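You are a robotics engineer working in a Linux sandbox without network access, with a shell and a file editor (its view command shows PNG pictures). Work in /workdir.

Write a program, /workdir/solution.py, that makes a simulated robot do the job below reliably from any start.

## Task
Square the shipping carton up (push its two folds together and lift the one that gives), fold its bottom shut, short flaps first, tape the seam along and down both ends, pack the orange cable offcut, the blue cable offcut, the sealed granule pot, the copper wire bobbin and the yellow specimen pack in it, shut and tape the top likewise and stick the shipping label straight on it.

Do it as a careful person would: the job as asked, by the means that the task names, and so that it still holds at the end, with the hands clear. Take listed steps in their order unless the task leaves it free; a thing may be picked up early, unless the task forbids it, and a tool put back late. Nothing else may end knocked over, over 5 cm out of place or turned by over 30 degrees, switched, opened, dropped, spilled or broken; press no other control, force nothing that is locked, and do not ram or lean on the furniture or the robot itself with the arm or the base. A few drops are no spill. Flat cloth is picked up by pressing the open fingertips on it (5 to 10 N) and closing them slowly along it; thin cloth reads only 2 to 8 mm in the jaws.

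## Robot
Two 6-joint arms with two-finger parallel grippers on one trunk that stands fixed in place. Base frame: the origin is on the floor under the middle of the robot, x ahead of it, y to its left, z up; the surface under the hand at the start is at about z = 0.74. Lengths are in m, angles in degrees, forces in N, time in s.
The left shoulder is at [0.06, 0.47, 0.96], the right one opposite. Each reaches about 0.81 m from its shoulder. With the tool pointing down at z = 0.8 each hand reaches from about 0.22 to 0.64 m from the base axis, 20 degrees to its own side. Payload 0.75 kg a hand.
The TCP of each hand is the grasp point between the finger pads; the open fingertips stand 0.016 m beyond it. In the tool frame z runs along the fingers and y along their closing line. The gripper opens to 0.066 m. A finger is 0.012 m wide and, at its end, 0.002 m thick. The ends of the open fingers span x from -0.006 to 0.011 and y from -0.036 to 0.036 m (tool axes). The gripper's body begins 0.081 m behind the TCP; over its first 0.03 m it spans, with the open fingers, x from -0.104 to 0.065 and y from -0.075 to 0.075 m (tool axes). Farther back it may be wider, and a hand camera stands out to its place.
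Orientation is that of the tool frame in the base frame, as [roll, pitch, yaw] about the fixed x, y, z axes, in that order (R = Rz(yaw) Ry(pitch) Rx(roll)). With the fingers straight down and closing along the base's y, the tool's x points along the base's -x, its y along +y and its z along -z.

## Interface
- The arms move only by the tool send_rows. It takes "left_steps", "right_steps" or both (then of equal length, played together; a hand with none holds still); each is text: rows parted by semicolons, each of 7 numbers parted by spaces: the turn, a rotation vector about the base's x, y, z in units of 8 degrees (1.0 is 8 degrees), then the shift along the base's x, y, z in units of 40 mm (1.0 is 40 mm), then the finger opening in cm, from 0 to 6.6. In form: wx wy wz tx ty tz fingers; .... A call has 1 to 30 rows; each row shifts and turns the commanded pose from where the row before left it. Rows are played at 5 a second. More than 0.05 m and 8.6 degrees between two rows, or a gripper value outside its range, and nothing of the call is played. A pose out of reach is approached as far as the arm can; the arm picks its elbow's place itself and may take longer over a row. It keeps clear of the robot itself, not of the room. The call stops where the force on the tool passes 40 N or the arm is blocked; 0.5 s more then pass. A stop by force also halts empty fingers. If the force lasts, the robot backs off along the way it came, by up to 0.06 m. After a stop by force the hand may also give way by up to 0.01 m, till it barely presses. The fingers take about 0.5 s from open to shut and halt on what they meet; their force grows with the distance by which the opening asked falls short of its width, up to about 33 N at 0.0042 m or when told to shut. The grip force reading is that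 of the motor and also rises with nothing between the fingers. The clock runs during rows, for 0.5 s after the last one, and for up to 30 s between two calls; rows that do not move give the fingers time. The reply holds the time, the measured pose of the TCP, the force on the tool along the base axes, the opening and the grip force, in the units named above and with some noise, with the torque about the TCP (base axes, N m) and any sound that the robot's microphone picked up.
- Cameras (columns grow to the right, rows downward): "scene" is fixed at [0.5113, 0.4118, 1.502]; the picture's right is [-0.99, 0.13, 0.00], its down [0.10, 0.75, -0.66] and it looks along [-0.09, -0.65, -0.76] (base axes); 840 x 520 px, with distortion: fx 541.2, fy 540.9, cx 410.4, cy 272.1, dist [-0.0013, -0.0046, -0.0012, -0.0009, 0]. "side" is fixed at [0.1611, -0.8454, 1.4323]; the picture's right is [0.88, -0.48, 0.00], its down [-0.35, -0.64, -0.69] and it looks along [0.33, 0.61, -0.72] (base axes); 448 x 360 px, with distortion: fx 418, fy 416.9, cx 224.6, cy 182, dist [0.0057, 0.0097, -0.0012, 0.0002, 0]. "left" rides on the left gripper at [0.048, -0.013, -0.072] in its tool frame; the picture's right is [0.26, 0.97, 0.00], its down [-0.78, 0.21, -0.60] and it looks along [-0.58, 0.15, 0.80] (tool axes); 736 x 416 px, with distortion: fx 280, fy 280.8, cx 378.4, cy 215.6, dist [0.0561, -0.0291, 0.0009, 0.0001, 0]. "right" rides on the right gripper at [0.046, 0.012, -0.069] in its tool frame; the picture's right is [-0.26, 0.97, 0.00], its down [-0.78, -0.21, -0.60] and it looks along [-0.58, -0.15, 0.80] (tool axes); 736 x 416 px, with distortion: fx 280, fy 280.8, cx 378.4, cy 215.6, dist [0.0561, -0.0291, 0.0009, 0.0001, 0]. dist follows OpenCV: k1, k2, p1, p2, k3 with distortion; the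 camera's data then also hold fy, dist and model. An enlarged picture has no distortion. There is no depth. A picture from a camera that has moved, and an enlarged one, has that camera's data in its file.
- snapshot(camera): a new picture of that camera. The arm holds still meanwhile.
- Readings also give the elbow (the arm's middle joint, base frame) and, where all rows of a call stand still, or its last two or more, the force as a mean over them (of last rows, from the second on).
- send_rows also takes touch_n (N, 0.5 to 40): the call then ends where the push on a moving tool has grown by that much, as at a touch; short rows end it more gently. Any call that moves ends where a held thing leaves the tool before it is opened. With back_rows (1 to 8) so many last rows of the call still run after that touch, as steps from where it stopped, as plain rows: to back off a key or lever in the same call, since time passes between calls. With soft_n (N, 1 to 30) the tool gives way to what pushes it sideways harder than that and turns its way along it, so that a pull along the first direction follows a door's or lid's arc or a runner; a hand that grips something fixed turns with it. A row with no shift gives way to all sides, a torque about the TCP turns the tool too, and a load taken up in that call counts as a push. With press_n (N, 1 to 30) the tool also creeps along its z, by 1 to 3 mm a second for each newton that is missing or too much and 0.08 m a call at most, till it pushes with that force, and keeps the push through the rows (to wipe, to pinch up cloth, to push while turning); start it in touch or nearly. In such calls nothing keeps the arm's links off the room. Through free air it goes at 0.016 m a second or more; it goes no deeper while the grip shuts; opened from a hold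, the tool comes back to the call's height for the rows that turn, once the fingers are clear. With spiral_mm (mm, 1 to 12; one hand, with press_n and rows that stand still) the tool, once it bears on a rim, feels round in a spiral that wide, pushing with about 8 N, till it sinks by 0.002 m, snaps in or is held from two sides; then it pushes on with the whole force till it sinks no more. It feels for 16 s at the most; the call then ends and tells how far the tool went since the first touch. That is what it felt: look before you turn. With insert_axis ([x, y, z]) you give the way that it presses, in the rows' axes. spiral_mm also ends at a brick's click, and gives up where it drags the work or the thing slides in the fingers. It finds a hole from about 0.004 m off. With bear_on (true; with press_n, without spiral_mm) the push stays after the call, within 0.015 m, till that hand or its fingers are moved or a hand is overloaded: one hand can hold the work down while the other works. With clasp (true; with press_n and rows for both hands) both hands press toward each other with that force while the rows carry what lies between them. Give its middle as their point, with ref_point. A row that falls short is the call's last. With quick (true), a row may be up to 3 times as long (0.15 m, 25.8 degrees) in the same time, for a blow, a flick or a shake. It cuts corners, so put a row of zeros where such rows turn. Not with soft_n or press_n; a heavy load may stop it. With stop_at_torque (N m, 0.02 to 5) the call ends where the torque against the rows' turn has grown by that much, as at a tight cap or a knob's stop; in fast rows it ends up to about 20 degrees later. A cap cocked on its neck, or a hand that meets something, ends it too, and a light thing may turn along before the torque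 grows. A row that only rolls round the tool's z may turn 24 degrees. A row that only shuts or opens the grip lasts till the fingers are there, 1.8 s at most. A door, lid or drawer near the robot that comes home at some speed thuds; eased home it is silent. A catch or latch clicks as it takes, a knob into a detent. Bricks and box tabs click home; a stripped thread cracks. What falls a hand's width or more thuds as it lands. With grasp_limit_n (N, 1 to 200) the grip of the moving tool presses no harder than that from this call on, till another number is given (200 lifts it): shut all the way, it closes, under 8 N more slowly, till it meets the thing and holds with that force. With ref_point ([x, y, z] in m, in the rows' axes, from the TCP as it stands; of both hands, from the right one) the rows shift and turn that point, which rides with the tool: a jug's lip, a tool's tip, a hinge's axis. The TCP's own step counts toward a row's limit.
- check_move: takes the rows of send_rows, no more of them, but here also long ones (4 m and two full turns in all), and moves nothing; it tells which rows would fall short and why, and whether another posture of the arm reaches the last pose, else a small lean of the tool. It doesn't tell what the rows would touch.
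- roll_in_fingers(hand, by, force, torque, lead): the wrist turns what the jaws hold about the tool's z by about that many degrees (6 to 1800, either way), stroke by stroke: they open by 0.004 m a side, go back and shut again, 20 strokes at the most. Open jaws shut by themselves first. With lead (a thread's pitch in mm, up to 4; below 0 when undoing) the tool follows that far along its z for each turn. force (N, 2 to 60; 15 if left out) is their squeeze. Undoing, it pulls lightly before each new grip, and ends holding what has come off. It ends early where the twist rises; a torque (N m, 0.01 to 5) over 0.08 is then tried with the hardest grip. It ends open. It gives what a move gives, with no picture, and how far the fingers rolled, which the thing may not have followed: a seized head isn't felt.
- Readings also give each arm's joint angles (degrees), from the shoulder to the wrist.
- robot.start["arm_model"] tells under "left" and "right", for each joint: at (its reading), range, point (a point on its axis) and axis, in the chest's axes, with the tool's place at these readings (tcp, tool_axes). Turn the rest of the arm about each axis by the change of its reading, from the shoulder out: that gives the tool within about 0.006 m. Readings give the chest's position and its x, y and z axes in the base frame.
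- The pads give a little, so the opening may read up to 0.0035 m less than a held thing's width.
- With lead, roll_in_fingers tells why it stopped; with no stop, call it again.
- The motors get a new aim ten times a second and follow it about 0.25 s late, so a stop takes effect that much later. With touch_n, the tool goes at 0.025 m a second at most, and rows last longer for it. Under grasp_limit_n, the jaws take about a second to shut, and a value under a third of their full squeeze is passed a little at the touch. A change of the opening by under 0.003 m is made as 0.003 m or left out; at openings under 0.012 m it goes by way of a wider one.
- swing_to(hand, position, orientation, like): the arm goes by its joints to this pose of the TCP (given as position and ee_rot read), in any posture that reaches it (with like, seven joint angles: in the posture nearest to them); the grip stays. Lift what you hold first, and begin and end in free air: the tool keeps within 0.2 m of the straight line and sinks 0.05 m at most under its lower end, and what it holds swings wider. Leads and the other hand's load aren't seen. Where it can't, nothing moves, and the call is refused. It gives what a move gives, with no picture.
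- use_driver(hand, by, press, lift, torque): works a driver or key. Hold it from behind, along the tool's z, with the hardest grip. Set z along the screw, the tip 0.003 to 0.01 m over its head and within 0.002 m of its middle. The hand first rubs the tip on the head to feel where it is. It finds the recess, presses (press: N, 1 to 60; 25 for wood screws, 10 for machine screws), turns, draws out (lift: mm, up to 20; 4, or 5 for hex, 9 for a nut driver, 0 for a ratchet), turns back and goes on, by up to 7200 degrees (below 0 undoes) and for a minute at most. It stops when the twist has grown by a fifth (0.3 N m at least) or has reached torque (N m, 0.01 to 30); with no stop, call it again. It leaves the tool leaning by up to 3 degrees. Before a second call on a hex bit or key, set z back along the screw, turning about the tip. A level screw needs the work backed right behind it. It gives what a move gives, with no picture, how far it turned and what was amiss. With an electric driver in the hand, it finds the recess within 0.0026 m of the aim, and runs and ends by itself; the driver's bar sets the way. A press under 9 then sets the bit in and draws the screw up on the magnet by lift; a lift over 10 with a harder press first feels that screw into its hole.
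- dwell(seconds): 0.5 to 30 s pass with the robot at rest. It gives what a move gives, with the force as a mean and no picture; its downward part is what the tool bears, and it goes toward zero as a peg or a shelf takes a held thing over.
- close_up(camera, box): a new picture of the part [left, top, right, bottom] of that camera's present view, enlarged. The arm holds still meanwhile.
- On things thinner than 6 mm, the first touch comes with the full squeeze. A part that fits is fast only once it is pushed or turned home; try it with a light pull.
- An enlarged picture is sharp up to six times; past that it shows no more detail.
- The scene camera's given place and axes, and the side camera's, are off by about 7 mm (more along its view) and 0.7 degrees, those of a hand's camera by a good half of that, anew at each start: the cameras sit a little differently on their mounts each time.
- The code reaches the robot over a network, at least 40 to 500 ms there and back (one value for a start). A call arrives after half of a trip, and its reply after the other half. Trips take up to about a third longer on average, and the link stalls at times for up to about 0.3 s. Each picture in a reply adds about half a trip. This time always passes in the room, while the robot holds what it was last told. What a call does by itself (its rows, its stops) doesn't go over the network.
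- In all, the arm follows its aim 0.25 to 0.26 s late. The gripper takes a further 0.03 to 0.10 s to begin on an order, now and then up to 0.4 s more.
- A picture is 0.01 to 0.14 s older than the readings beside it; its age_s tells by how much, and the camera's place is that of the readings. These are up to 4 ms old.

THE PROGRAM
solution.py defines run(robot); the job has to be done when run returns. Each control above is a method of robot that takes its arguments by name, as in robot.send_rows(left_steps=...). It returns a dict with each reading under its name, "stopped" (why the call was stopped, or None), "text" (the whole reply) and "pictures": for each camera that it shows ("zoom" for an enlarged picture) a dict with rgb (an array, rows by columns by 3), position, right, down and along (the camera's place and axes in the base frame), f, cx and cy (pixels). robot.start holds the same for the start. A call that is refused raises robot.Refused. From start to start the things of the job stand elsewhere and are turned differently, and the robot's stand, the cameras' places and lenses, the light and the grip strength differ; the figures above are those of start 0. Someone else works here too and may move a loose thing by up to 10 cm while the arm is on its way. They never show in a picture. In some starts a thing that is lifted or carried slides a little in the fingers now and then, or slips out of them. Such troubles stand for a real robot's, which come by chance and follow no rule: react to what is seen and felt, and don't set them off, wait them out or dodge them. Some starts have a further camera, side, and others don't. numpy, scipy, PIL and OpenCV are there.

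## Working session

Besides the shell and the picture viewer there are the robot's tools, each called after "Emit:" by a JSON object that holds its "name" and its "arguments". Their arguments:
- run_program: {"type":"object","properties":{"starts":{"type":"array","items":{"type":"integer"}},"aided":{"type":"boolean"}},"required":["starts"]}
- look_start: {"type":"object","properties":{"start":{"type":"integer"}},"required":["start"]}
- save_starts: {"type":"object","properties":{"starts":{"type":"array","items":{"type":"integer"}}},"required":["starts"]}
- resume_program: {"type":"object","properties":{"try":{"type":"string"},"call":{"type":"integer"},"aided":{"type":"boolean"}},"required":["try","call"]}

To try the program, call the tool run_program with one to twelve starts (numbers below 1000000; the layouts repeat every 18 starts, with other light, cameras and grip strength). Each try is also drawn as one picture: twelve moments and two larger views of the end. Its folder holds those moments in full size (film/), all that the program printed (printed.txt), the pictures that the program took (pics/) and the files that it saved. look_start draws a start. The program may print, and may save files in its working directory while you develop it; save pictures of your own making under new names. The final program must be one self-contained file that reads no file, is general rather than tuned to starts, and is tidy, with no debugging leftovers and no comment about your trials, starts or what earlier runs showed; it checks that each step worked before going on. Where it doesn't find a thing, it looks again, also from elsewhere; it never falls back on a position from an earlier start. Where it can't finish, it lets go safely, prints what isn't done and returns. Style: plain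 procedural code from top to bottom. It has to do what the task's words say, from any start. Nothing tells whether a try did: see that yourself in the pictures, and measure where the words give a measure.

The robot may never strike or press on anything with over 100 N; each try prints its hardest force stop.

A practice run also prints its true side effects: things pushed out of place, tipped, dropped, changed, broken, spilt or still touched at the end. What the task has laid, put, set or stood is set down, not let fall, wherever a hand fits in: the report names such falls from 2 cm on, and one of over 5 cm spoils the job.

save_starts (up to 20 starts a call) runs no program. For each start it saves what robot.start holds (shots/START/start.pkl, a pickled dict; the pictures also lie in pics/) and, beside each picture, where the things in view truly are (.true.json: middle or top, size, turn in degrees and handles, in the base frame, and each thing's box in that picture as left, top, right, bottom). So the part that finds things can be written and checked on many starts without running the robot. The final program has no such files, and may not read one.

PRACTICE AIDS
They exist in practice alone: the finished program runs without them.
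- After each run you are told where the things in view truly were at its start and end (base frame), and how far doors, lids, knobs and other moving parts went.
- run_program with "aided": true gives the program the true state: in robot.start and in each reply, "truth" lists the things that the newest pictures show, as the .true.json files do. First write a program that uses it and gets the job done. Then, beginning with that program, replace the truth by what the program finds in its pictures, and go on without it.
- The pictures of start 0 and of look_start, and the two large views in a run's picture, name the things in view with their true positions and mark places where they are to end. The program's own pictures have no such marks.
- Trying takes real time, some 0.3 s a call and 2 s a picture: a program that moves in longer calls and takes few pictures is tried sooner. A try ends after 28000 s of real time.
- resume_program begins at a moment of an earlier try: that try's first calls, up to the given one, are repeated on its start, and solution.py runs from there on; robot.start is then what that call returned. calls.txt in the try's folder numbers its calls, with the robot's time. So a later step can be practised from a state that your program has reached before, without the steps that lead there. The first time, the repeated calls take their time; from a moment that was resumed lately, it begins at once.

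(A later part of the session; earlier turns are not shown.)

```bash
cd /workdir && ls && wc -l src/*.py && cat b.sh && cat dev/s1.py
```

```text
__pycache__
b.sh
dev
lib.py
mk.py
pics
runs
shots
solution.py
src
start0
  287 src/a_motion.py
  181 src/b_vision.py
  217 src/c_things.py
  108 src/d_room.py
  102 src/dev.py
   77 src/e_survey.py
  197 src/f_items.py
  110 src/g_carton.py
  200 src/h_square.py
   68 src/i_flaps.py
  158 src/j_tape.py
   63 src/k_pack.py
  101 src/l_label.py
   63 src/z_run.py
 1932 total
#!/bin/bash
# build an experiment: b.sh files...
cd /workdir; cat src/[a-z]_*.py src/dev.py "$@" > solution.py; python3 -m py_compile solution.py
def lab():
    t=S_TRUTH.get('shipping label'); c=S_TRUTH.get('shipping carton')
    if t and c: print('   L',t['centre'],'off',wrap(t['yaw']-c['yaw'],90),'tilt',t['tilt'],t['foot_top_z'])
STEPS=[('survey',survey),('opened',square_up),('stood',stand_bottom_up),('atwork',lambda:carry_to(work_place())),
 ('longs',shut_flaps),('pics',tape_up),('upright',stand_upright),*[('p'+k.split()[0],lambda k=k:pack(k)) for k in ITEMS],('atwork2',lambda:(carry_to(work_place()),inside())),('longs2',shut_flaps),('pics2',tape_up),
 ('label',stick_label),('end',lambda:(check_label(),lab(),clear_hands()))]
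_s0=show; WHERE=False
def show(t,*a):
    if t in(136,'bent'): snap('scene'); carton(t)
    elif t in('down',) or isinstance(t,int) and t not in(147,98,74,80,90): _s0(t,*a)
def where(c): pass
_drag=drag_flat
def drag_flat(goal): mark('cleared'); print('goal',goal); _drag(goal); mark('dragged')
def run(robot): stages(robot,STEPS)
```

```bash
cd /workdir && cat src/a_motion.py
```

```text
import re
from itertools import islice, product

import cv2
import numpy as np
from scipy.spatial import cKDTree
from scipy.spatial.transform import Rotation

A = np.array
X, Y, Z = np.eye(3)
DOWN = np.diag([-1.0, 1.0, -1.0])
TABLE = 0.74
HANDS = ("left", "right")
SHOULDER = {"left": A([0.06, 0.47, 0.96]), "right": A([0.06, -0.47, 0.96])}
UPPER_ARM, UPPER_ARM_OFFSET, FOREARM, WRIST = 0.3058, 11.22, 0.300, 0.1997
FOLDED, STRETCH = 0.16, 0.598
FRICTION_BAND = A([0.22, 0.82, 0.48, 0.26, 0.28, 0.26])
TIP = 0.016
OPEN = 0.066

S = {}  # the robot, its last reply, the commanded poses and openings, and what is known of the scene


class Failed(Exception):
    """A step could not be done."""


# ---------------------------------------------------------------- geometry

def unit(v):
    return A(v, float) / np.linalg.norm(v)


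def rot(axis, deg):
    return Rotation.from_rotvec(unit(axis) * np.radians(deg)).as_matrix()


def turned(degs):
    return Rotation.from_rotvec(np.radians(degs)).as_matrix()


def heading(deg):
    return rot(Z, deg)[:, 0]


def azimuth(v):
    return np.degrees(np.arctan2(v[1], v[0]))


def wrap(deg, period=360):
    return (deg + period / 2) % period - period / 2


def sin(deg):
    return np.sin(np.radians(deg))


def cos(deg):
    return np.cos(np.radians(deg))


def at_height(p, z):
    return A([p[0], p[1], z])


def turn_between(R1, R2):
    return np.degrees(Rotation.from_matrix(R2 @ R1.T).as_rotvec())


def tool(az, tilt=0, roll=0):
    """Fingers down, swung by tilt toward the azimuth az, then rolled about themselves."""
    return rot(Z, az) @ rot(Y, -tilt) @ DOWN @ rot(Z, roll)


def tip_at(p, R, gap=None):
    """The waypoint that puts the middle of the fingertips at p."""
    return A(p, float) - TIP * R[:, 2], R, gap


def joints_for(hand, p, R):
    """The six joint angles for a TCP pose, and the distance from shoulder to wrist."""
    d = A(p) - WRIST * R[:, 2] - SHOULDER[hand]
    span = np.linalg.norm(d)
    s = min(span, UPPER_ARM + FOREARM - 1e-6)
    rise = np.degrees(np.arctan2(d[2], np.hypot(d[0], d[1])))
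    up = rise + np.degrees(np.arccos(np.clip((UPPER_ARM ** 2 + s * s - FOREARM ** 2) / (2 * UPPER_ARM * s), -1, 1)))
    pitch = -np.degrees(np.arctan2(s * sin(rise) - UPPER_ARM * sin(up), s * cos(rise) - UPPER_ARM * cos(up)))
    q1, q2 = azimuth(d), 90 - up - UPPER_ARM_OFFSET
    wrist = (rot(Z, q1) @ rot(Y, pitch)).T @ R @ tool(0, 90).T
    return A([q1, q2, pitch - q2 + 90, *Rotation.from_matrix(wrist).as_euler("XYX", degrees=True)]), span


def pose_for(hand, q):
    """The TCP pose at six joint angles."""
    fore = rot(Z, q[0]) @ rot(Y, q[1] + q[2] - 90)
    R = fore @ Rotation.from_euler("XYX", q[3:], degrees=True).as_matrix() @ tool(0, 90)
    upper = rot(Z, q[0]) @ rot(Y, q[1] + UPPER_ARM_OFFSET) @ Z
    return SHOULDER[hand] + UPPER_ARM * upper + FOREARM * fore[:, 0] + WRIST * R[:, 2], R


def leeway(hand, p, R):
    """How far a pose lies within the arm's range; a degree of a joint counts as 2 mm."""
    q, span = joints_for(hand, p, R)
    return min(STRETCH - span, span - FOLDED, min(70 - q[1], 172 - abs(q[3]), q[4] - 4, 126 - q[4], 172 - abs(q[5])) / 500)


def reaches(hand, p, R):
    return leeway(hand, p, R) > 0.015


# ---------------------------------------------------------------- motion

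def bent(hand, p, R, joints, shift):
    """A TCP pose after each joint has turned on a little and the arm's foot has shifted."""
    q = joints_for(hand, p, R)[0]
    (p0, R0), (p1, R1) = pose_for(hand, q), pose_for(hand, q + joints)
    return p + p1 - p0 + shift, R1 @ R0.T @ R


def reading(hand):
    reply = S["reply"]
    return A(reply[hand + "_position"]), Rotation.from_euler("xyz", reply[hand + "_ee_rot"], degrees=True).as_matrix()


def pose(hand):
    """The true TCP pose: the reading, put right by the arm's calibration."""
    return bent(hand, *reading(hand), S["error"][hand][:6], S["error"][hand][6:9])


def fingertips(hand):
    p, R = pose(hand)
    return p + TIP * R[:, 2]


def opening(hand):
    return S["reply"][hand + "_finger_gap"]


def shifted(hand, d, R=None, gap=None):
    """The waypoint that lies d from the pose aimed at."""
    return S["aim"][hand][0] + A(d, float), R, gap


def lead(hand, before, p, R, slack):
    """The command that brings the tool to (p, R): friction keeps each joint behind its command, so it is led by that much."""
    q = joints_for(hand, p, R)[0]
    band = FRICTION_BAND * [1, np.linalg.norm((p - WRIST * R[:, 2] - SHOULDER[hand])[:2]) / 0.35, 1, 1, 1, 1]
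    slack = np.clip(slack + 8 * wrap(q - joints_for(hand, *before)[0]), -band, band)
    return bent(hand, p, R, slack - S["error"][hand][:6], -S["error"][hand][6:9]), slack


def restart(hand):
    """After a stop the robot takes the measured pose for its command."""
    S["aim"][hand], S["command"][hand], S["slack"][hand], S["bias"][hand] = pose(hand), reading(hand), np.zeros(6), (np.zeros(3), np.eye(3))


def rebase(hand):
    """In free air the tool is where it reads: go on from there. Half of a shift is put down to drift of the command."""
    S["aim"][hand] = pose(hand)
    (p, R), (q, Q) = lead(hand, pose(hand), *pose(hand), S["slack"][hand])[0], S["command"][hand]
    S["command"][hand], S["bias"][hand] = ((p + q) / 2, Q), ((q - p) / 2, R.T @ Q)


def straighten(hand):
    """Turn the command on by as much as the tool's orientation stays behind its aim."""
    shift, turn = S["bias"][hand]
    S["bias"][hand] = shift, turn @ pose(hand)[1].T @ S["aim"][hand][1]


def unstretched(hand, p, R):
    """A command that leaves the elbow bent, since a straight one may go over to the wrong side."""
    d = p - WRIST * R[:, 2] - SHOULDER[hand]
    return p - unit(d) * max(0, np.linalg.norm(d) - STRETCH - 0.003), R


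def in_steps(ways, step, turn, hold):
    """Cut waypoints (position, orientation, opening; None keeps one) into steps of one row each."""
    steps = {h: [(*S["aim"][h], S["gap"][h])] for h in ways}
    for i in range(max(map(len, ways.values()))):
        legs = {}
        for h, way in ways.items():
            now, point = steps[h][-1], [*way[min(i, len(way) - 1)], None, None]
            p, R, gap = [now[k] if point[k] is None else point[k] for k in range(3)]
            legs[h] = now, A(p) - now[0], turn_between(now[1], R), gap
        n = max(1, *(int(np.ceil(max(np.linalg.norm(d) / step, np.linalg.norm(w) / turn) - 1e-6)) for _, d, w, _ in legs.values()))
        for h, (now, d, w, gap) in legs.items():
            steps[h] += [(now[0] + d * k / n, turned(w * k / n) @ now[1], gap) for k in range(1, n + 1)]
    return {h: way[1:] + way[-1:] * hold for h, way in steps.items()}


def rows_for(hand, steps):
    """The rows for these steps, and the aim, command, slack and opening after each."""
    aim, command, slack = S["aim"][hand], S["command"][hand], S["slack"][hand]
    rows, states = [], []
    for p, R, gap in steps:
        led, slack = lead(hand, aim, p, R, slack)
        wanted = unstretched(hand, led[0] + S["bias"][hand][0], led[1] @ S["bias"][hand][1])
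        d, w = wanted[0] - command[0], turn_between(command[1], wanted[1])
        d, w = d / max(1, np.linalg.norm(d) / 0.049), w / max(1, np.linalg.norm(w) / 8.5)
        aim, command = (p, R), (command[0] + d, turned(w) @ command[1])
        rows.append(A([*(w / 8), *(d / 0.04), min(6.6, gap * 100)]))
        states.append((aim, command, slack, gap))
    return rows, states


def go(step=0.04, turn=8, hold=0, left=None, right=None, **options):
    """Play waypoints for one hand or both. Gives None, or why the move ended early."""
    steps = in_steps({h: way for h, way in zip(HANDS, (left, right)) if way}, step, turn, hold)
    for first in range(0, len(next(iter(steps.values()))), 30):
        plan = {h: rows_for(h, steps[h][first:first + 30]) for h in steps}
        text = {h + "_steps": ";".join(" ".join("%.5f" % v for v in row) for row in plan[h][0]) for h in plan}
        reply = S["reply"] = S["robot"].send_rows(**text, **options)
        S["heard"] += " ".join(re.findall(r"heard: (.*)", reply["text"]))
        short = re.search(r"(left|right) hand out of reach[^\n]*", reply["text"])
        why = reply["stopped"] or (short and short.group(0))
        row = why and re.search(r"row (\d+)", why)
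        for h, (rows, states) in plan.items():
            last = min(int(row.group(1)), len(rows)) - 1 if row else -1
            S["aim"][h], S["command"][h], S["slack"][h], S["gap"][h] = states[last]
            if why and "row's line" in why:
                way = rows[last][3:6] / max(1e-9, np.linalg.norm(rows[last][3:6]))
                for key, now in (("aim", pose(h)[0]), ("command", reading(h)[0]), ("bias", 0)):
                    p, R = S[key][h]
                    S[key][h] = p + way * ((now - p) @ way), R
            elif reply["stopped"] or (short and short.group(1) == h):
                restart(h)
        if why:
            return why
    return None


def move(hand, *way, **options):
    return go(**{hand: list(way)}, **options)


def grip(hand, gap, hold=3, **options):
    return move(hand, (None, None, gap), hold=hold, **options)


def wait(seconds):
    S["reply"] = S["robot"].dwell(seconds=seconds)


def touch(hand, d, force=8):
    """Move by d until the fingers meet something; true if they did. The joints' friction is taken up first, lest it pass for a touch."""
    end = shifted(hand, d)
    return bool(move(hand, shifted(hand, unit(d) * 0.006), step=0.003) or move(hand, end, step=0.004, touch_n=force))


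def settle(within=0.003, **goals):
    """In free air, bring one hand or both exactly to a waypoint."""
    for _ in range(3):
        for h in goals:
            rebase(h)
        off = {h: [goal] for h, goal in goals.items() if np.linalg.norm(goal[0] - pose(h)[0]) > within
               or (len(goal) > 1 and np.linalg.norm(turn_between(pose(h)[1], goal[1])) > 1.5)}
        if not off or go(step=0.01, turn=3, **off):
            return


def arc(hand, start, p, R, gap=None):
    """Waypoints through free air: the wrist joints turn evenly while the TCP goes in a straight line."""
    q0, q1 = joints_for(hand, *start[:2])[0], joints_for(hand, p, R)[0]
    way = []
    for k in np.linspace(0, 1, int(max(np.abs(q1 - q0).max() / 8, np.linalg.norm(p - start[0]) / 0.04)) + 2)[1:]:
        by_joints, facing = pose_for(hand, q0 + (q1 - q0) * k)
        straight = start[0] + (A(p) - start[0]) * k
        way.append((straight if leeway(hand, straight, facing) > -0.008 and joints_for(hand, straight, facing)[1] < STRETCH else by_joints, facing, gap))
    return way


def bend_elbow(hand):
    """Bring back an elbow that has gone straight, or over to the wrong side."""
    if S["reply"][hand + "_joint angles"][3] < UPPER_ARM_OFFSET + 4:
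        p, R = reading(hand)
        p = p + 0.09 * unit(at_height(SHOULDER[hand] - p, 0.05))
        like = np.insert(joints_for(hand, p, R)[0] * ((-1, 1, 1, -1, 1, -1) if hand == "left" else 1), 2, 0)
        S["reply"] = S["robot"].swing_to(hand=hand, position=p.tolist(), orientation=S["reply"][hand + "_ee_rot"], like=like.tolist())
        restart(hand)


def begin(robot):
    S.update({key: {} for key in ("aim", "command", "slack", "bias", "gap", "error", "grey", "fingers", "eye", "at", "clouds", "load")})
    S.update(robot=robot, reply=robot.start, heard="", packed=[])
    for hand in HANDS:
        S["error"][hand], S["gap"][hand] = np.zeros(15), opening(hand)
        restart(hand)
```

```bash
cd /workdir && cat src/b_vision.py src/c_things.py
```

```text
# ---------------------------------------------------------------- pictures

# hue from, hue to, strength from, strength to, least brightness; all against the grey of the table
COLOURS = {"card": (42, 95, 0.14, 0.55, 0.25), "yellow": (76, 100, 0.42, 9, 0.2), "tape": (48, 75, 0.5, 9, 0.2),
           "orange": (20, 48, 0.36, 9, 0.3), "copper": (25, 55, 0.4, 9, 0.1), "red": (-12, 17, 0.25, 9, 0.2),
           "blue": (200, 260, 0.25, 9, 0.15)}
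DARK = 0.36
MARGIN = 8
PLATFORM_FRONT, PLATFORM_TOP = 0.17, 0.833


def view_of(camera, picture):
    """A picture without its distortion, with the camera's data and, for a hand's camera, that hand's reading."""
    K = A([[picture["f"], 0, picture["cx"]], [0, picture.get("fy", picture["f"]), picture["cy"]], [0, 0, 1]])
    size = picture["rgb"].shape[1::-1]
    maps = cv2.initUndistortRectifyMap(K, A(picture.get("dist", np.zeros(5)), float), None, K, size, cv2.CV_32FC1)
    rgb = cv2.remap(np.ascontiguousarray(picture["rgb"], np.float32), *maps, cv2.INTER_LINEAR, borderMode=cv2.BORDER_REPLICATE)
    view = dict(camera=camera, K=K, size=A(size), given=(A(picture["position"]), A([picture[k] for k in ("right", "down", "along")]).T),
                read=reading(camera) if camera in HANDS else None)
    rgb = cv2.GaussianBlur(rgb, (0, 0), 0.7)
    if camera not in S["grey"]:
        S["grey"][camera] = table_grey(view, rgb)
    view["rgb"] = rgb / S["grey"][camera]
    red, green, blue = np.log(view["rgb"] + 0.04).transpose(2, 0, 1)
    view.update(hue=np.degrees(np.arctan2(green - blue, red - green)), strength=np.hypot(red - green, green - blue),
                bright=view["rgb"].max(2), white=np.minimum(green, blue) / 0.3, dull=-np.minimum(green, blue) / 0.3)
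    view["open"] = camera in HANDS and opening(camera) > OPEN - 0.004
    return view


def table_grey(view, rgb):
    spots = np.mgrid[0.25:0.62:0.004, -0.7:0.3:0.004, TABLE:TABLE + 1].reshape(3, -1).T
    colours = sample(rgb, project(view, spots)[None])[0]
    steps = np.abs(np.diff(np.log(colours + 5), axis=1))
    return np.median(colours[(steps.max(1) < 0.17) & (colours[:, 1] > 65)], 0).astype(np.float32)


def look(camera):
    return view_of(camera, S["robot"].snapshot(camera=camera)["pictures"][camera])


def placed(view, error=None):
    """The true place and axes of the camera that took a picture."""
    if not view["read"]:
        return view["given"]
    error = S["error"][view["camera"]] if error is None else error
    if view.get("known", (None,))[0] != error.tobytes():
        (p, R), (place, axes) = view["read"], view["given"]
        q, Q = bent(view["camera"], p, R, error[:6], error[6:9])
        view["known"] = error.tobytes(), (q + Q @ R.T @ (place - p + axes @ error[9:12]), Q @ R.T @ axes @ turned(error[12:]))
    return view["known"][1]


def project(view, points, error=None):
    place, axes = placed(view, error)
    d = (A(points) - place) @ axes
    return d[..., :2] / np.maximum(d[..., 2:], 0.01) * np.diag(view["K"])[:2] + view["K"][:2, 2]


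def on_level(view, pixels, z):
    """Where the rays through these pixels meet the height z."""
    place, axes = placed(view)
    flat = (A(pixels, float) - view["K"][:2, 2]) / np.diag(view["K"])[:2]
    rays = flat @ axes[:, :2].T + axes[:, 2]
    return place + rays * (z - place[2]) / np.minimum(rays[..., 2:], -0.02)


def sample(image, pixels):
    return cv2.remap(image, np.float32(np.clip(pixels, -9, 9999)), None, cv2.INTER_LINEAR, borderValue=0)


def in_frame(view, pixels):
    return ((pixels > MARGIN) & (pixels < view["size"] - MARGIN)).all(-1)


def in_sight(view, pixels):
    """Which of these pixels lie in the picture and are not hidden by the hand's own fingers or the robot's platform."""
    fingers = S["fingers"][view["camera"]] if view["open"] and view["camera"] in S["fingers"] else np.float32(view["bright"] < DARK)
    return in_frame(view, pixels) & (sample(fingers, pixels) < 0.5) & (on_level(view, pixels, PLATFORM_TOP)[..., 0] > PLATFORM_FRONT + 0.008)


def ramp(value, at, width):
    return np.clip((value - at) / width + 0.5, 0, 1)


def likeness(view, colour):
    """How much each pixel looks like a colour, from 0 to 1."""
    if colour not in view:
        first, last, weak, strong, dim = COLOURS[colour]
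        off = np.abs(wrap(view["hue"] - (first + last) / 2))
        view[colour] = np.float32(ramp(-off, (first - last) / 2, 8) * ramp(view["strength"], weak, 0.6 * weak)
                                  * ramp(-view["strength"], -strong, 0.15) * ramp(view["bright"], dim, 0.1))
    return view[colour]


# ---------------------------------------------------------------- fitting shapes to outlines

def outline(view, corners, sizes, clear):
    """Points on the outline of a union of convex parts, each as two corners, a share between them and an outward normal."""
    ends = np.cumsum([0, *sizes])
    hulls = [a + cv2.convexHull(np.float32(corners[a:b]), returnPoints=False)[:, 0] for a, b in zip(ends, ends[1:])]
    cover = np.zeros(view["size"][::-1], np.float32)
    for hull in hulls:
        cv2.fillConvexPoly(cover, np.int32(np.round(corners[hull] * 16)), 1, shift=4)
    i, j = np.concatenate(hulls), np.concatenate([np.roll(hull, -1) for hull in hulls])
    length = np.linalg.norm(corners[j] - corners[i], axis=1)
    count = np.clip(np.round(length / 6), 1, 400).astype(int) * (length > 1)
    i, j, t = np.repeat(i, count), np.repeat(j, count), np.concatenate([(np.arange(n) + 0.5) / max(n, 1) for n in count])[:, None]
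    points, normals = corners[i] * (1 - t) + corners[j] * t, (corners[j] - corners[i]) @ [[0, -1], [1, 0]] / np.repeat(length, count)[:, None]
    beyond = sample(cover, points[None] + normals[None] * np.linspace(2, clear, 4)[:, None, None]) if len(i) else np.zeros((1, 0))
    keep = in_frame(view, points) & (beyond.max(0) < 0.5)
    return i[keep], j[keep], t[keep], points[keep], normals[keep]


def match(view, corners, sizes, colour, width):
    """Seek the edge of a colour across the outline, up to width pixels off. Dark pixels may be fingers and tell nothing."""
    i, j, t, points, normals = outline(view, corners, sizes, max(2.5, width / 2))
    steps = np.arange(-width - 2, width + 2.01, 0.5)
    pixels = points[:, None] + normals[:, None] * steps[:, None]
    if not len(i):
        return i, j, t, points, normals, 0
    like, lit = sample(likeness(view, colour), pixels), in_sight(view, pixels)
    if colour in COLOURS:
        lit &= (sample(view["bright"], pixels) > DARK) | (like > 0.5)
    drop = (like[:, :-8] - like[:, 8:]) * lit[:, 8:] * lit[:, :-8]
    offsets = steps[4:-4]
    best = np.argmax(np.minimum(drop, 1 + drop / 10) * (1 - 0.35 * (offsets / width) ** 2), 1)
    peak = drop[np.arange(len(i)), best]
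    weights = np.maximum(drop - 0.4 * peak[:, None], 0) * (np.abs(np.arange(len(offsets)) - best[:, None]) <= 6)
    found = peak > 0.5
    edges = points + normals * (weights @ offsets / (weights.sum(1) + 1e-9))[:, None]
    seen = found | (lit[:, len(steps) // 2 - 5] & lit[:, len(steps) // 2 + 5])
    return i[found], j[found], t[found], edges[found], normals[found], seen.sum()


def fit(views, shape, guess, spread, widths=(20, 12, 6, 3), errors=None, more=None):
    """Fit the parameters of a shape, a list of (colour, convex parts), to its outlines in the views.

    Gives the parameters, how far each may still be off, and for each view how many outline points agree and how many were seen."""
    guess, spread = A(guess, float), A(spread, float)
    x = guess.copy()

    def drawn(x):
        bodies = [(colour, np.concatenate(parts), [len(part) for part in parts]) for colour, parts in shape(x)]
        return [(view, project(view, points, errors and errors(x)[view["camera"]]), sizes, colour)
                for view in views for colour, points, sizes in bodies]

    def misses(x):
        return [((c[i] * (1 - t) + c[j] * t - edges) * normals).sum(1) for (_, c, _, _), (i, j, t, edges, normals, _) in zip(drawn(x), matches)]

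    def misfit(x):
        return np.concatenate([*misses(x), more(x) if more else []])

    for width in widths:
        matches = [match(*body, width) for body in drawn(x)]
        r = misfit(x)
        J = np.stack([(misfit(x + step) - r) / 0.01 for step in np.diag(spread) * 0.01], 1)
        move_by, held = np.zeros(len(x)), len(r) - (len(more(x)) if more else 0)
        for scale in np.geomspace(width / 2, max(1, width / 6), 6):
            weights = np.r_[0.1 / (1 + ((r + J @ move_by)[:held] / scale) ** 2) ** 2 / max(1, width / 4), np.ones(len(r) - held)]
            H = J.T @ (J * weights[:, None]) + np.eye(len(x))
            move_by = -np.linalg.solve(H, J.T @ (weights * r) + (x - guess) / spread)
        x = x + move_by * spread
    agree = A([((np.abs(miss) < 2).sum(), m[5]) for miss, m in zip(misses(x), matches)]).reshape(len(views), -1, 2).sum(1)
    return x, np.sqrt(np.diag(np.linalg.inv(H))) * spread, agree


def frame(x, y, az, z=TABLE):
    """A function that takes points from a thing's own axes to the base frame."""
    R = rot(Z, az)
    return lambda points: A(points, float) @ R.T + [x, y, z]


def block(x, y, z):
    return A([(a, b, c) for a in x for b in y for c in z], float)


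def drum(radius, z, centre=(0, 0), corners=16):
    return A([(centre[0] + radius * cos(a), centre[1] + radius * sin(a), h) for a in np.arange(corners) * 360 / corners for h in z])


# ---------------------------------------------------------------- calibration

ERROR_SPREAD = A([0.5, 0.5, 0.5, 2, 2, 2, 0.004, 0.004, 0.004, 0.002, 0.002, 0.006, 0.35, 0.35, 0.35])
FINGER_CORNERS = A([[0.0075, -0.033, 0.017], [0.0075, 0.033, 0.017]])


def flat_shape(x):
    place = frame(*x[:3])
    panels = ((-0.2025, -0.0375, 0.1325, 0.0075, 0.0135), (-0.0325, 0.2025, 0.1365, 0.0135, 0.0135), (0.0375, 0.2025, 0.132, 0.003, 0.008),
              (-0.2025, 0.0325, 0.1345, 0.002, 0.002), (-0.2055, 0.2055, 0.049, 0.005, 0.012))
    return [("card", [place([(a, -t, za), (a, t, za), (b, t, zb), (b, -t, zb)]) for a, b, t, za, zb in panels])]


def finger_corners(views):
    """Where the corners of the open fingertips lie in a hand's pictures; they are what stays dark in all of them."""
    bright, (p, R) = np.max([view["bright"] for view in views], 0), views[0]["read"]
    found = []
    for corner in FINGER_CORNERS:
        at, beyond = project(views[0], p + A([corner, corner + A([1, -20 * corner[1], 1]) / 1000]) @ R.T, np.zeros(15))
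        left, top = np.int32(at) - 50
        patch = bright[top:top + 100, left:left + 100]
        _, labels, stats, _ = cv2.connectedComponentsWithStats(np.uint8(patch < np.percentile(patch, [5, 70]).mean()))
        pixels = np.argwhere(labels == 1 + np.argmax(stats[1:, 4]))[:, ::-1] + [left, top]
        found.append(pixels[np.argmax(pixels @ (beyond - at))])
    return A(found)


def finger_mask(views):
    """The pixels that a hand's open fingers hide."""
    dark = np.uint8(np.sort([view["bright"] for view in views], 0)[-2] < 0.5)
    return np.float32(cv2.dilate(cv2.morphologyEx(dark, cv2.MORPH_OPEN, np.ones((3, 3))), np.ones((9, 9))))


def calibrate(views, flat):
    """Find the errors of both arms and cameras, and the flat carton's pose, from pictures of it."""
    first = {h: next(view for view in views if view["camera"] == h) for h in HANDS}
    corners = {h: finger_corners([view for view in views if view["camera"] == h]) for h in HANDS}

    def errors(x):
        return {"left": x[3:18], "right": x[18:]}

    def corner_misses(x):
        on_hand = {h: np.r_[np.zeros(9), errors(x)[h][9:]] for h in HANDS}
        return np.ravel([project(first[h], first[h]["read"][0] + FINGER_CORNERS @ first[h]["read"][1].T, on_hand[h]) - corners[h] for h in HANDS]) / 2

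    x, sd, agree = fit(views, flat_shape, np.r_[flat, np.zeros(30)], np.r_[0.05, 0.05, 10, ERROR_SPREAD, ERROR_SPREAD],
                      (45, 35, 25, 18, 12, 8, 5, 3), errors, corner_misses)
    return x[:3], errors(x), agree


# ---------------------------------------------------------------- finding things

ORANGE, BLUE, POT, BOBBIN, PACK = "orange cable offcut", "blue cable offcut", "sealed granule pot", "copper wire bobbin", "yellow specimen pack"
# colour, length, width, height
ITEMS = {ORANGE: ("orange", 0.15, 0.028, 0.028), BLUE: ("blue", 0.15, 0.024, 0.024), POT: ("red", 0.044, 0.044, 0.04),
         BOBBIN: ("copper", 0.048, 0.048, 0.036), PACK: ("yellow", 0.084, 0.042, 0.028)}
TAGS = {BOBBIN: (0.0305, 0.0127), PACK: (0.07, 0.027)}  # the white tags on their tops
LABEL = (0.114, 0.076, TABLE + 0.075)
FEEDER = block((-0.026, 0.084), (-0.059, 0.059), (0, 0.075))
# the tape gun's own axes: from the middle of its handle, x toward the nose, y toward the roll, z along the roll's axis
GUN = "tape gun"
GUN_HEIGHT = TABLE + 0.029
HANDLE = block((-0.058, 0.07), (-0.0105, 0.0105), (-0.013, 0.013))
HUB = drum(0.0365, (0.027,), (0.13, 0.0265))
ROLL = drum(0.0535, (-0.025, 0.025), (0.13, 0.0265))
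NOSE = block((0.17, 0.25), (-0.05, 0.02), (-0.029, 0.029))
ROLLER, ROLLER_RADIUS = A([0.234, -0.0335, 0]), 0.012
BAND = np.concatenate([drum(ROLLER_RADIUS, (-0.025, 0.025), ROLLER[:2]), block((0.183,), (0.03,), (-0.025, 0.025))])  # the tape from the roll to the roller


def plan_grid(x, y, z, cell):
    return np.mgrid[x[0]:x[1]:cell, y[0]:y[1]:cell, z:z + 1][..., 0].transpose(1, 2, 0)


def spread_out(views, grid, image):
    """The median over the views of an image of each, laid on the points of a grid; NaN where none sees it."""
    layers = []
    for view in views:
        pixels, (place, axes) = project(view, grid), placed(view)
        seen = in_sight(view, pixels) & ((grid - place) @ axes[:, 2] > 0.04) & (place[2] - grid[..., 2] > 0.4 * np.linalg.norm(grid - place, axis=2))
        layers.append(np.ma.masked_array(sample(np.float32(image(view)), pixels), ~seen))
    return np.float32(np.ma.median(np.ma.stack(layers), 0).filled(np.nan))


def votes_for(views, colour, grid):
    """For each point of a grid: 1 where the views show the colour, -1 where they show another, 0 where none can tell."""
    return np.nan_to_num(2 * spread_out(views, grid, lambda view: likeness(view, colour)) - 1)


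def best_place(votes, grid, pattern, azimuths):
    """Where a pattern of weighted rectangles (x from, x to, y from, y to, weight; later ones cover earlier ones) gathers most votes."""
    cell, best = grid[1, 0, 0] - grid[0, 0, 0], (-9,)
    half = int(np.abs(A(pattern)[:, :4]).max() * 1.42 / cell) + 1
    offsets = np.mgrid[-half:half + 1, -half:half + 1].transpose(1, 2, 0) * cell
    for az in azimuths:
        x, y = (offsets @ rot(Z, az)[:2, :2]).transpose(2, 0, 1)
        owner = np.max([(k + 1) * ((x >= a) & (x <= b) & (y >= c) & (y <= d)) for k, (a, b, c, d, _) in enumerate(pattern)], 0)
        kernel = (np.r_[0, A(pattern)[:, 4]] / np.maximum(1, np.bincount(owner.ravel(), minlength=len(pattern) + 1)))[owner]
        scores = cv2.filter2D(votes, -1, np.float32(kernel), borderType=cv2.BORDER_CONSTANT)
        at = np.unravel_index(np.argmax(scores), scores.shape)
        best = max(best, (scores[at], *grid[at][:2], az))
    return A(best[1:]), best[0]


def patch(length, width, rim):
    return [(-length / 2 - rim, length / 2 + rim, -width / 2 - rim, width / 2 + rim, -0.3), (-length / 2, length / 2, -width / 2, width / 2, 0.7)]


def refine(views, shape, rough, least=12, share=0.5):
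    """Fit a shape's place on the table from a rough one; None unless most of its outline agrees."""
    x, _, agree = fit(views, shape, rough, (0.015, 0.015, 10), (14, 8, 5, 3))
    return x if agree[:, 0].sum() >= max(least, share * agree[:, 1].sum()) else None


def find_flat(views):
    grid = plan_grid((0.1, 0.68), (-0.7, 0.2), TABLE + 0.008, 0.006)
    rough, score = best_place(votes_for(views, "card", grid), grid, patch(0.41, 0.27, 0.03), range(-135, -44, 3))
    return rough if score > 0.3 else None


def item_corners(name):
    _, length, width, height = ITEMS[name]
    if "cable" in name:
        return drum(width / 2, (-length / 2, length / 2))[:, ::-1] + Z * height / 2
    return drum(width / 2, (0, height)) if length == width else block((-length / 2, length / 2), (-width / 2, width / 2), (0, height))


def item_shape(name):
    colour, _, _, height = ITEMS[name]
    parts = [(colour, drum(0.022, (0.03, 0.04)) if name == POT else item_corners(name))] * (name != BOBBIN)
    if name in TAGS:
        parts.append(("white", block(*A(TAGS[name])[:, None] * [-0.5, 0.5], (height,))))
    return lambda x: [(colour, [frame(*x)(corners)]) for colour, corners in parts]


def find_item(views, name, x_range, y_range):
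    """An item's x, y and azimuth, or None."""
    colour, length, width, height = ITEMS[name]
    grid = plan_grid(x_range, y_range, TABLE + height * (0.5 if "cable" in name else 1), 0.003)
    if name in TAGS:
        votes, (length, width) = tag_votes(views, name, grid), TAGS[name]
    else:
        votes = cv2.morphologyEx(votes_for(views, colour, grid), cv2.MORPH_CLOSE, np.ones((9, 9) if name == POT else (1, 1)))
    if "label" in S["at"]:
        votes[(np.abs((grid - at_height(S["at"]["label"], 0)) @ rot(Z, S["at"]["label"][2]) - X * 0.015)[..., :2] < (0.075, 0.062)).all(2)] = -1
    for _ in range(4):
        rough, score = best_place(votes, grid, patch(length, width, 0.012), range(-90, 90, 180 if name == POT else 6))
        place = refine(views, item_shape(name), rough, least=8, share=0.7 if name == BOBBIN else 0.55) if score > 0.15 else None
        if place is not None:
            return place
        votes[np.linalg.norm(grid[..., :2] - rough[:2], axis=2) < 0.025] = -1
    return None


def tag_votes(views, name, grid):
    """Votes for white, where the item's own colour lies near and no other item's right beside it."""
    votes = np.nan_to_num(np.clip(spread_out(views, grid, lambda view: 2 * above_table(view) - 1), -1, 1), nan=-0.5)
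    own = np.max([votes_for([view], ITEMS[name][0], grid) for view in views], 0)
    other = np.max([votes_for(views, colour, grid) for colour in {"red", "yellow", "card"} - {ITEMS[name][0], name == PACK and "card"}], 0)
    return np.where((cv2.dilate(own, np.ones((25, 25))) > 0.3) & (cv2.dilate(other, np.ones((7, 7))) < 0.3), votes, np.float32(-1))


def above_table(view):
    """How much whiter than the table each pixel is."""
    return view["white"] - np.median(view["white"][(view["bright"] > 0.55) & (view["strength"] < 0.08)])


def label_shape(x):
    length, width, height = LABEL
    return [("white", [frame(*x, height)(block((-length / 2, length / 2), (-width / 2, width / 2), (0,)))]),
            ("dull", [frame(*x)(FEEDER)])]


def find_label(views):
    """The middle of the label on its feeder, and the azimuth from its free end to its far end."""
    grid = plan_grid((0.3, 0.75), (-0.25, 0.35), LABEL[2], 0.003)
    votes = np.nan_to_num(np.clip(spread_out(views, grid, lambda view: view["white"] + 0.5), -1, 1))
    rough, score = best_place(votes, grid, [(-0.024, 0.082, -0.057, 0.057, -0.5), (-0.055, 0.057, -0.038, 0.038, 0.5)], range(-45, 46, 3))
    return refine(views, label_shape, rough) if score > 0.3 else None


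def gun_shape(x):
    place = frame(*x, GUN_HEIGHT)
    return [("red", [place(HANDLE)]), ("red", [place(HUB)])]


def find_gun(views):
    grid = plan_grid((0.15, 0.8), (-0.9, -0.3), TABLE + 0.048, 0.004)
    pattern = [(-0.07, 0.08, -0.03, 0.03, -0.2), (-0.058, 0.07, -0.011, 0.011, 0.4), (0.1, 0.16, -0.004, 0.056, 0.4)]
    rough, score = best_place(votes_for(views, "red", grid), grid, pattern, range(-60, 61, 3))
    return refine(views, gun_shape, rough) if score > 0.3 else None


def filled(corners, cell=0.012):
    """Points all over an upright convex thing, from its corners."""
    hull = np.float32(corners[cv2.convexHull(np.float32(corners[:, :2]), returnPoints=False)[:, 0], :2])
    low, high = corners.min(0), corners.max(0)
    rim = np.concatenate([np.linspace(a, b, int(np.linalg.norm(b - a) / cell) + 1, endpoint=False) for a, b in zip(hull, np.roll(hull, -1, 0))])
    inner = [p for p in plan_grid((low[0], high[0]), (low[1], high[1]), 0, cell).reshape(-1, 3)[:, :2] if cv2.pointPolygonTest(hull, tuple(p), False) > 0]
    sides = [np.c_[rim, np.full(len(rim), z)] for z in np.linspace(high[2], low[2], int((high[2] - low[2]) / cell) + 1, endpoint=False)]
    return np.concatenate([*sides, np.c_[np.reshape(inner, (-1, 2)), np.full(len(inner), high[2])]])


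def find_table(views):
    """The x of the table's near edge, the y of its left edge, and the leaflet's foot (x, y, azimuth) or None."""
    grid = plan_grid((0.15, 0.72), (-0.8, 0.62), TABLE, 0.004)
    level = spread_out(views, grid, above_table)
    warm = spread_out(views, grid, lambda view: np.log((view["rgb"][..., 0] + 0.04) / (view["rgb"][..., 1] + 0.04)))
    bare = (np.abs(level) < 0.7) & (np.abs(warm - np.nanmedian(warm[40:90])) < 0.03)
    rows, columns = bare[:, 25:260].mean(1), bare[40:].mean(0)
    near = grid[max(k for k in range(45) if k < 5 or rows[k - 3:k].max() < 0.15), 0, 0]
    left = grid[0, min(k for k in range(250, len(columns)) if k > len(columns) - 4 or columns[k:k + 3].max() < 0.15), 1]
    paper = np.float32(np.where(bare, -1, np.nan_to_num(warm) > 0.025))
    leaflet, score = best_place(paper[75:, 25:240], grid[75:, 25:240], [(-0.025, 0, -0.2, 0.2, -0.5), (0.001, 0.05, -0.2, 0.2, 0.5)], range(-21, 22, 3))
    return near, left, leaflet if score > 0.55 else None
```

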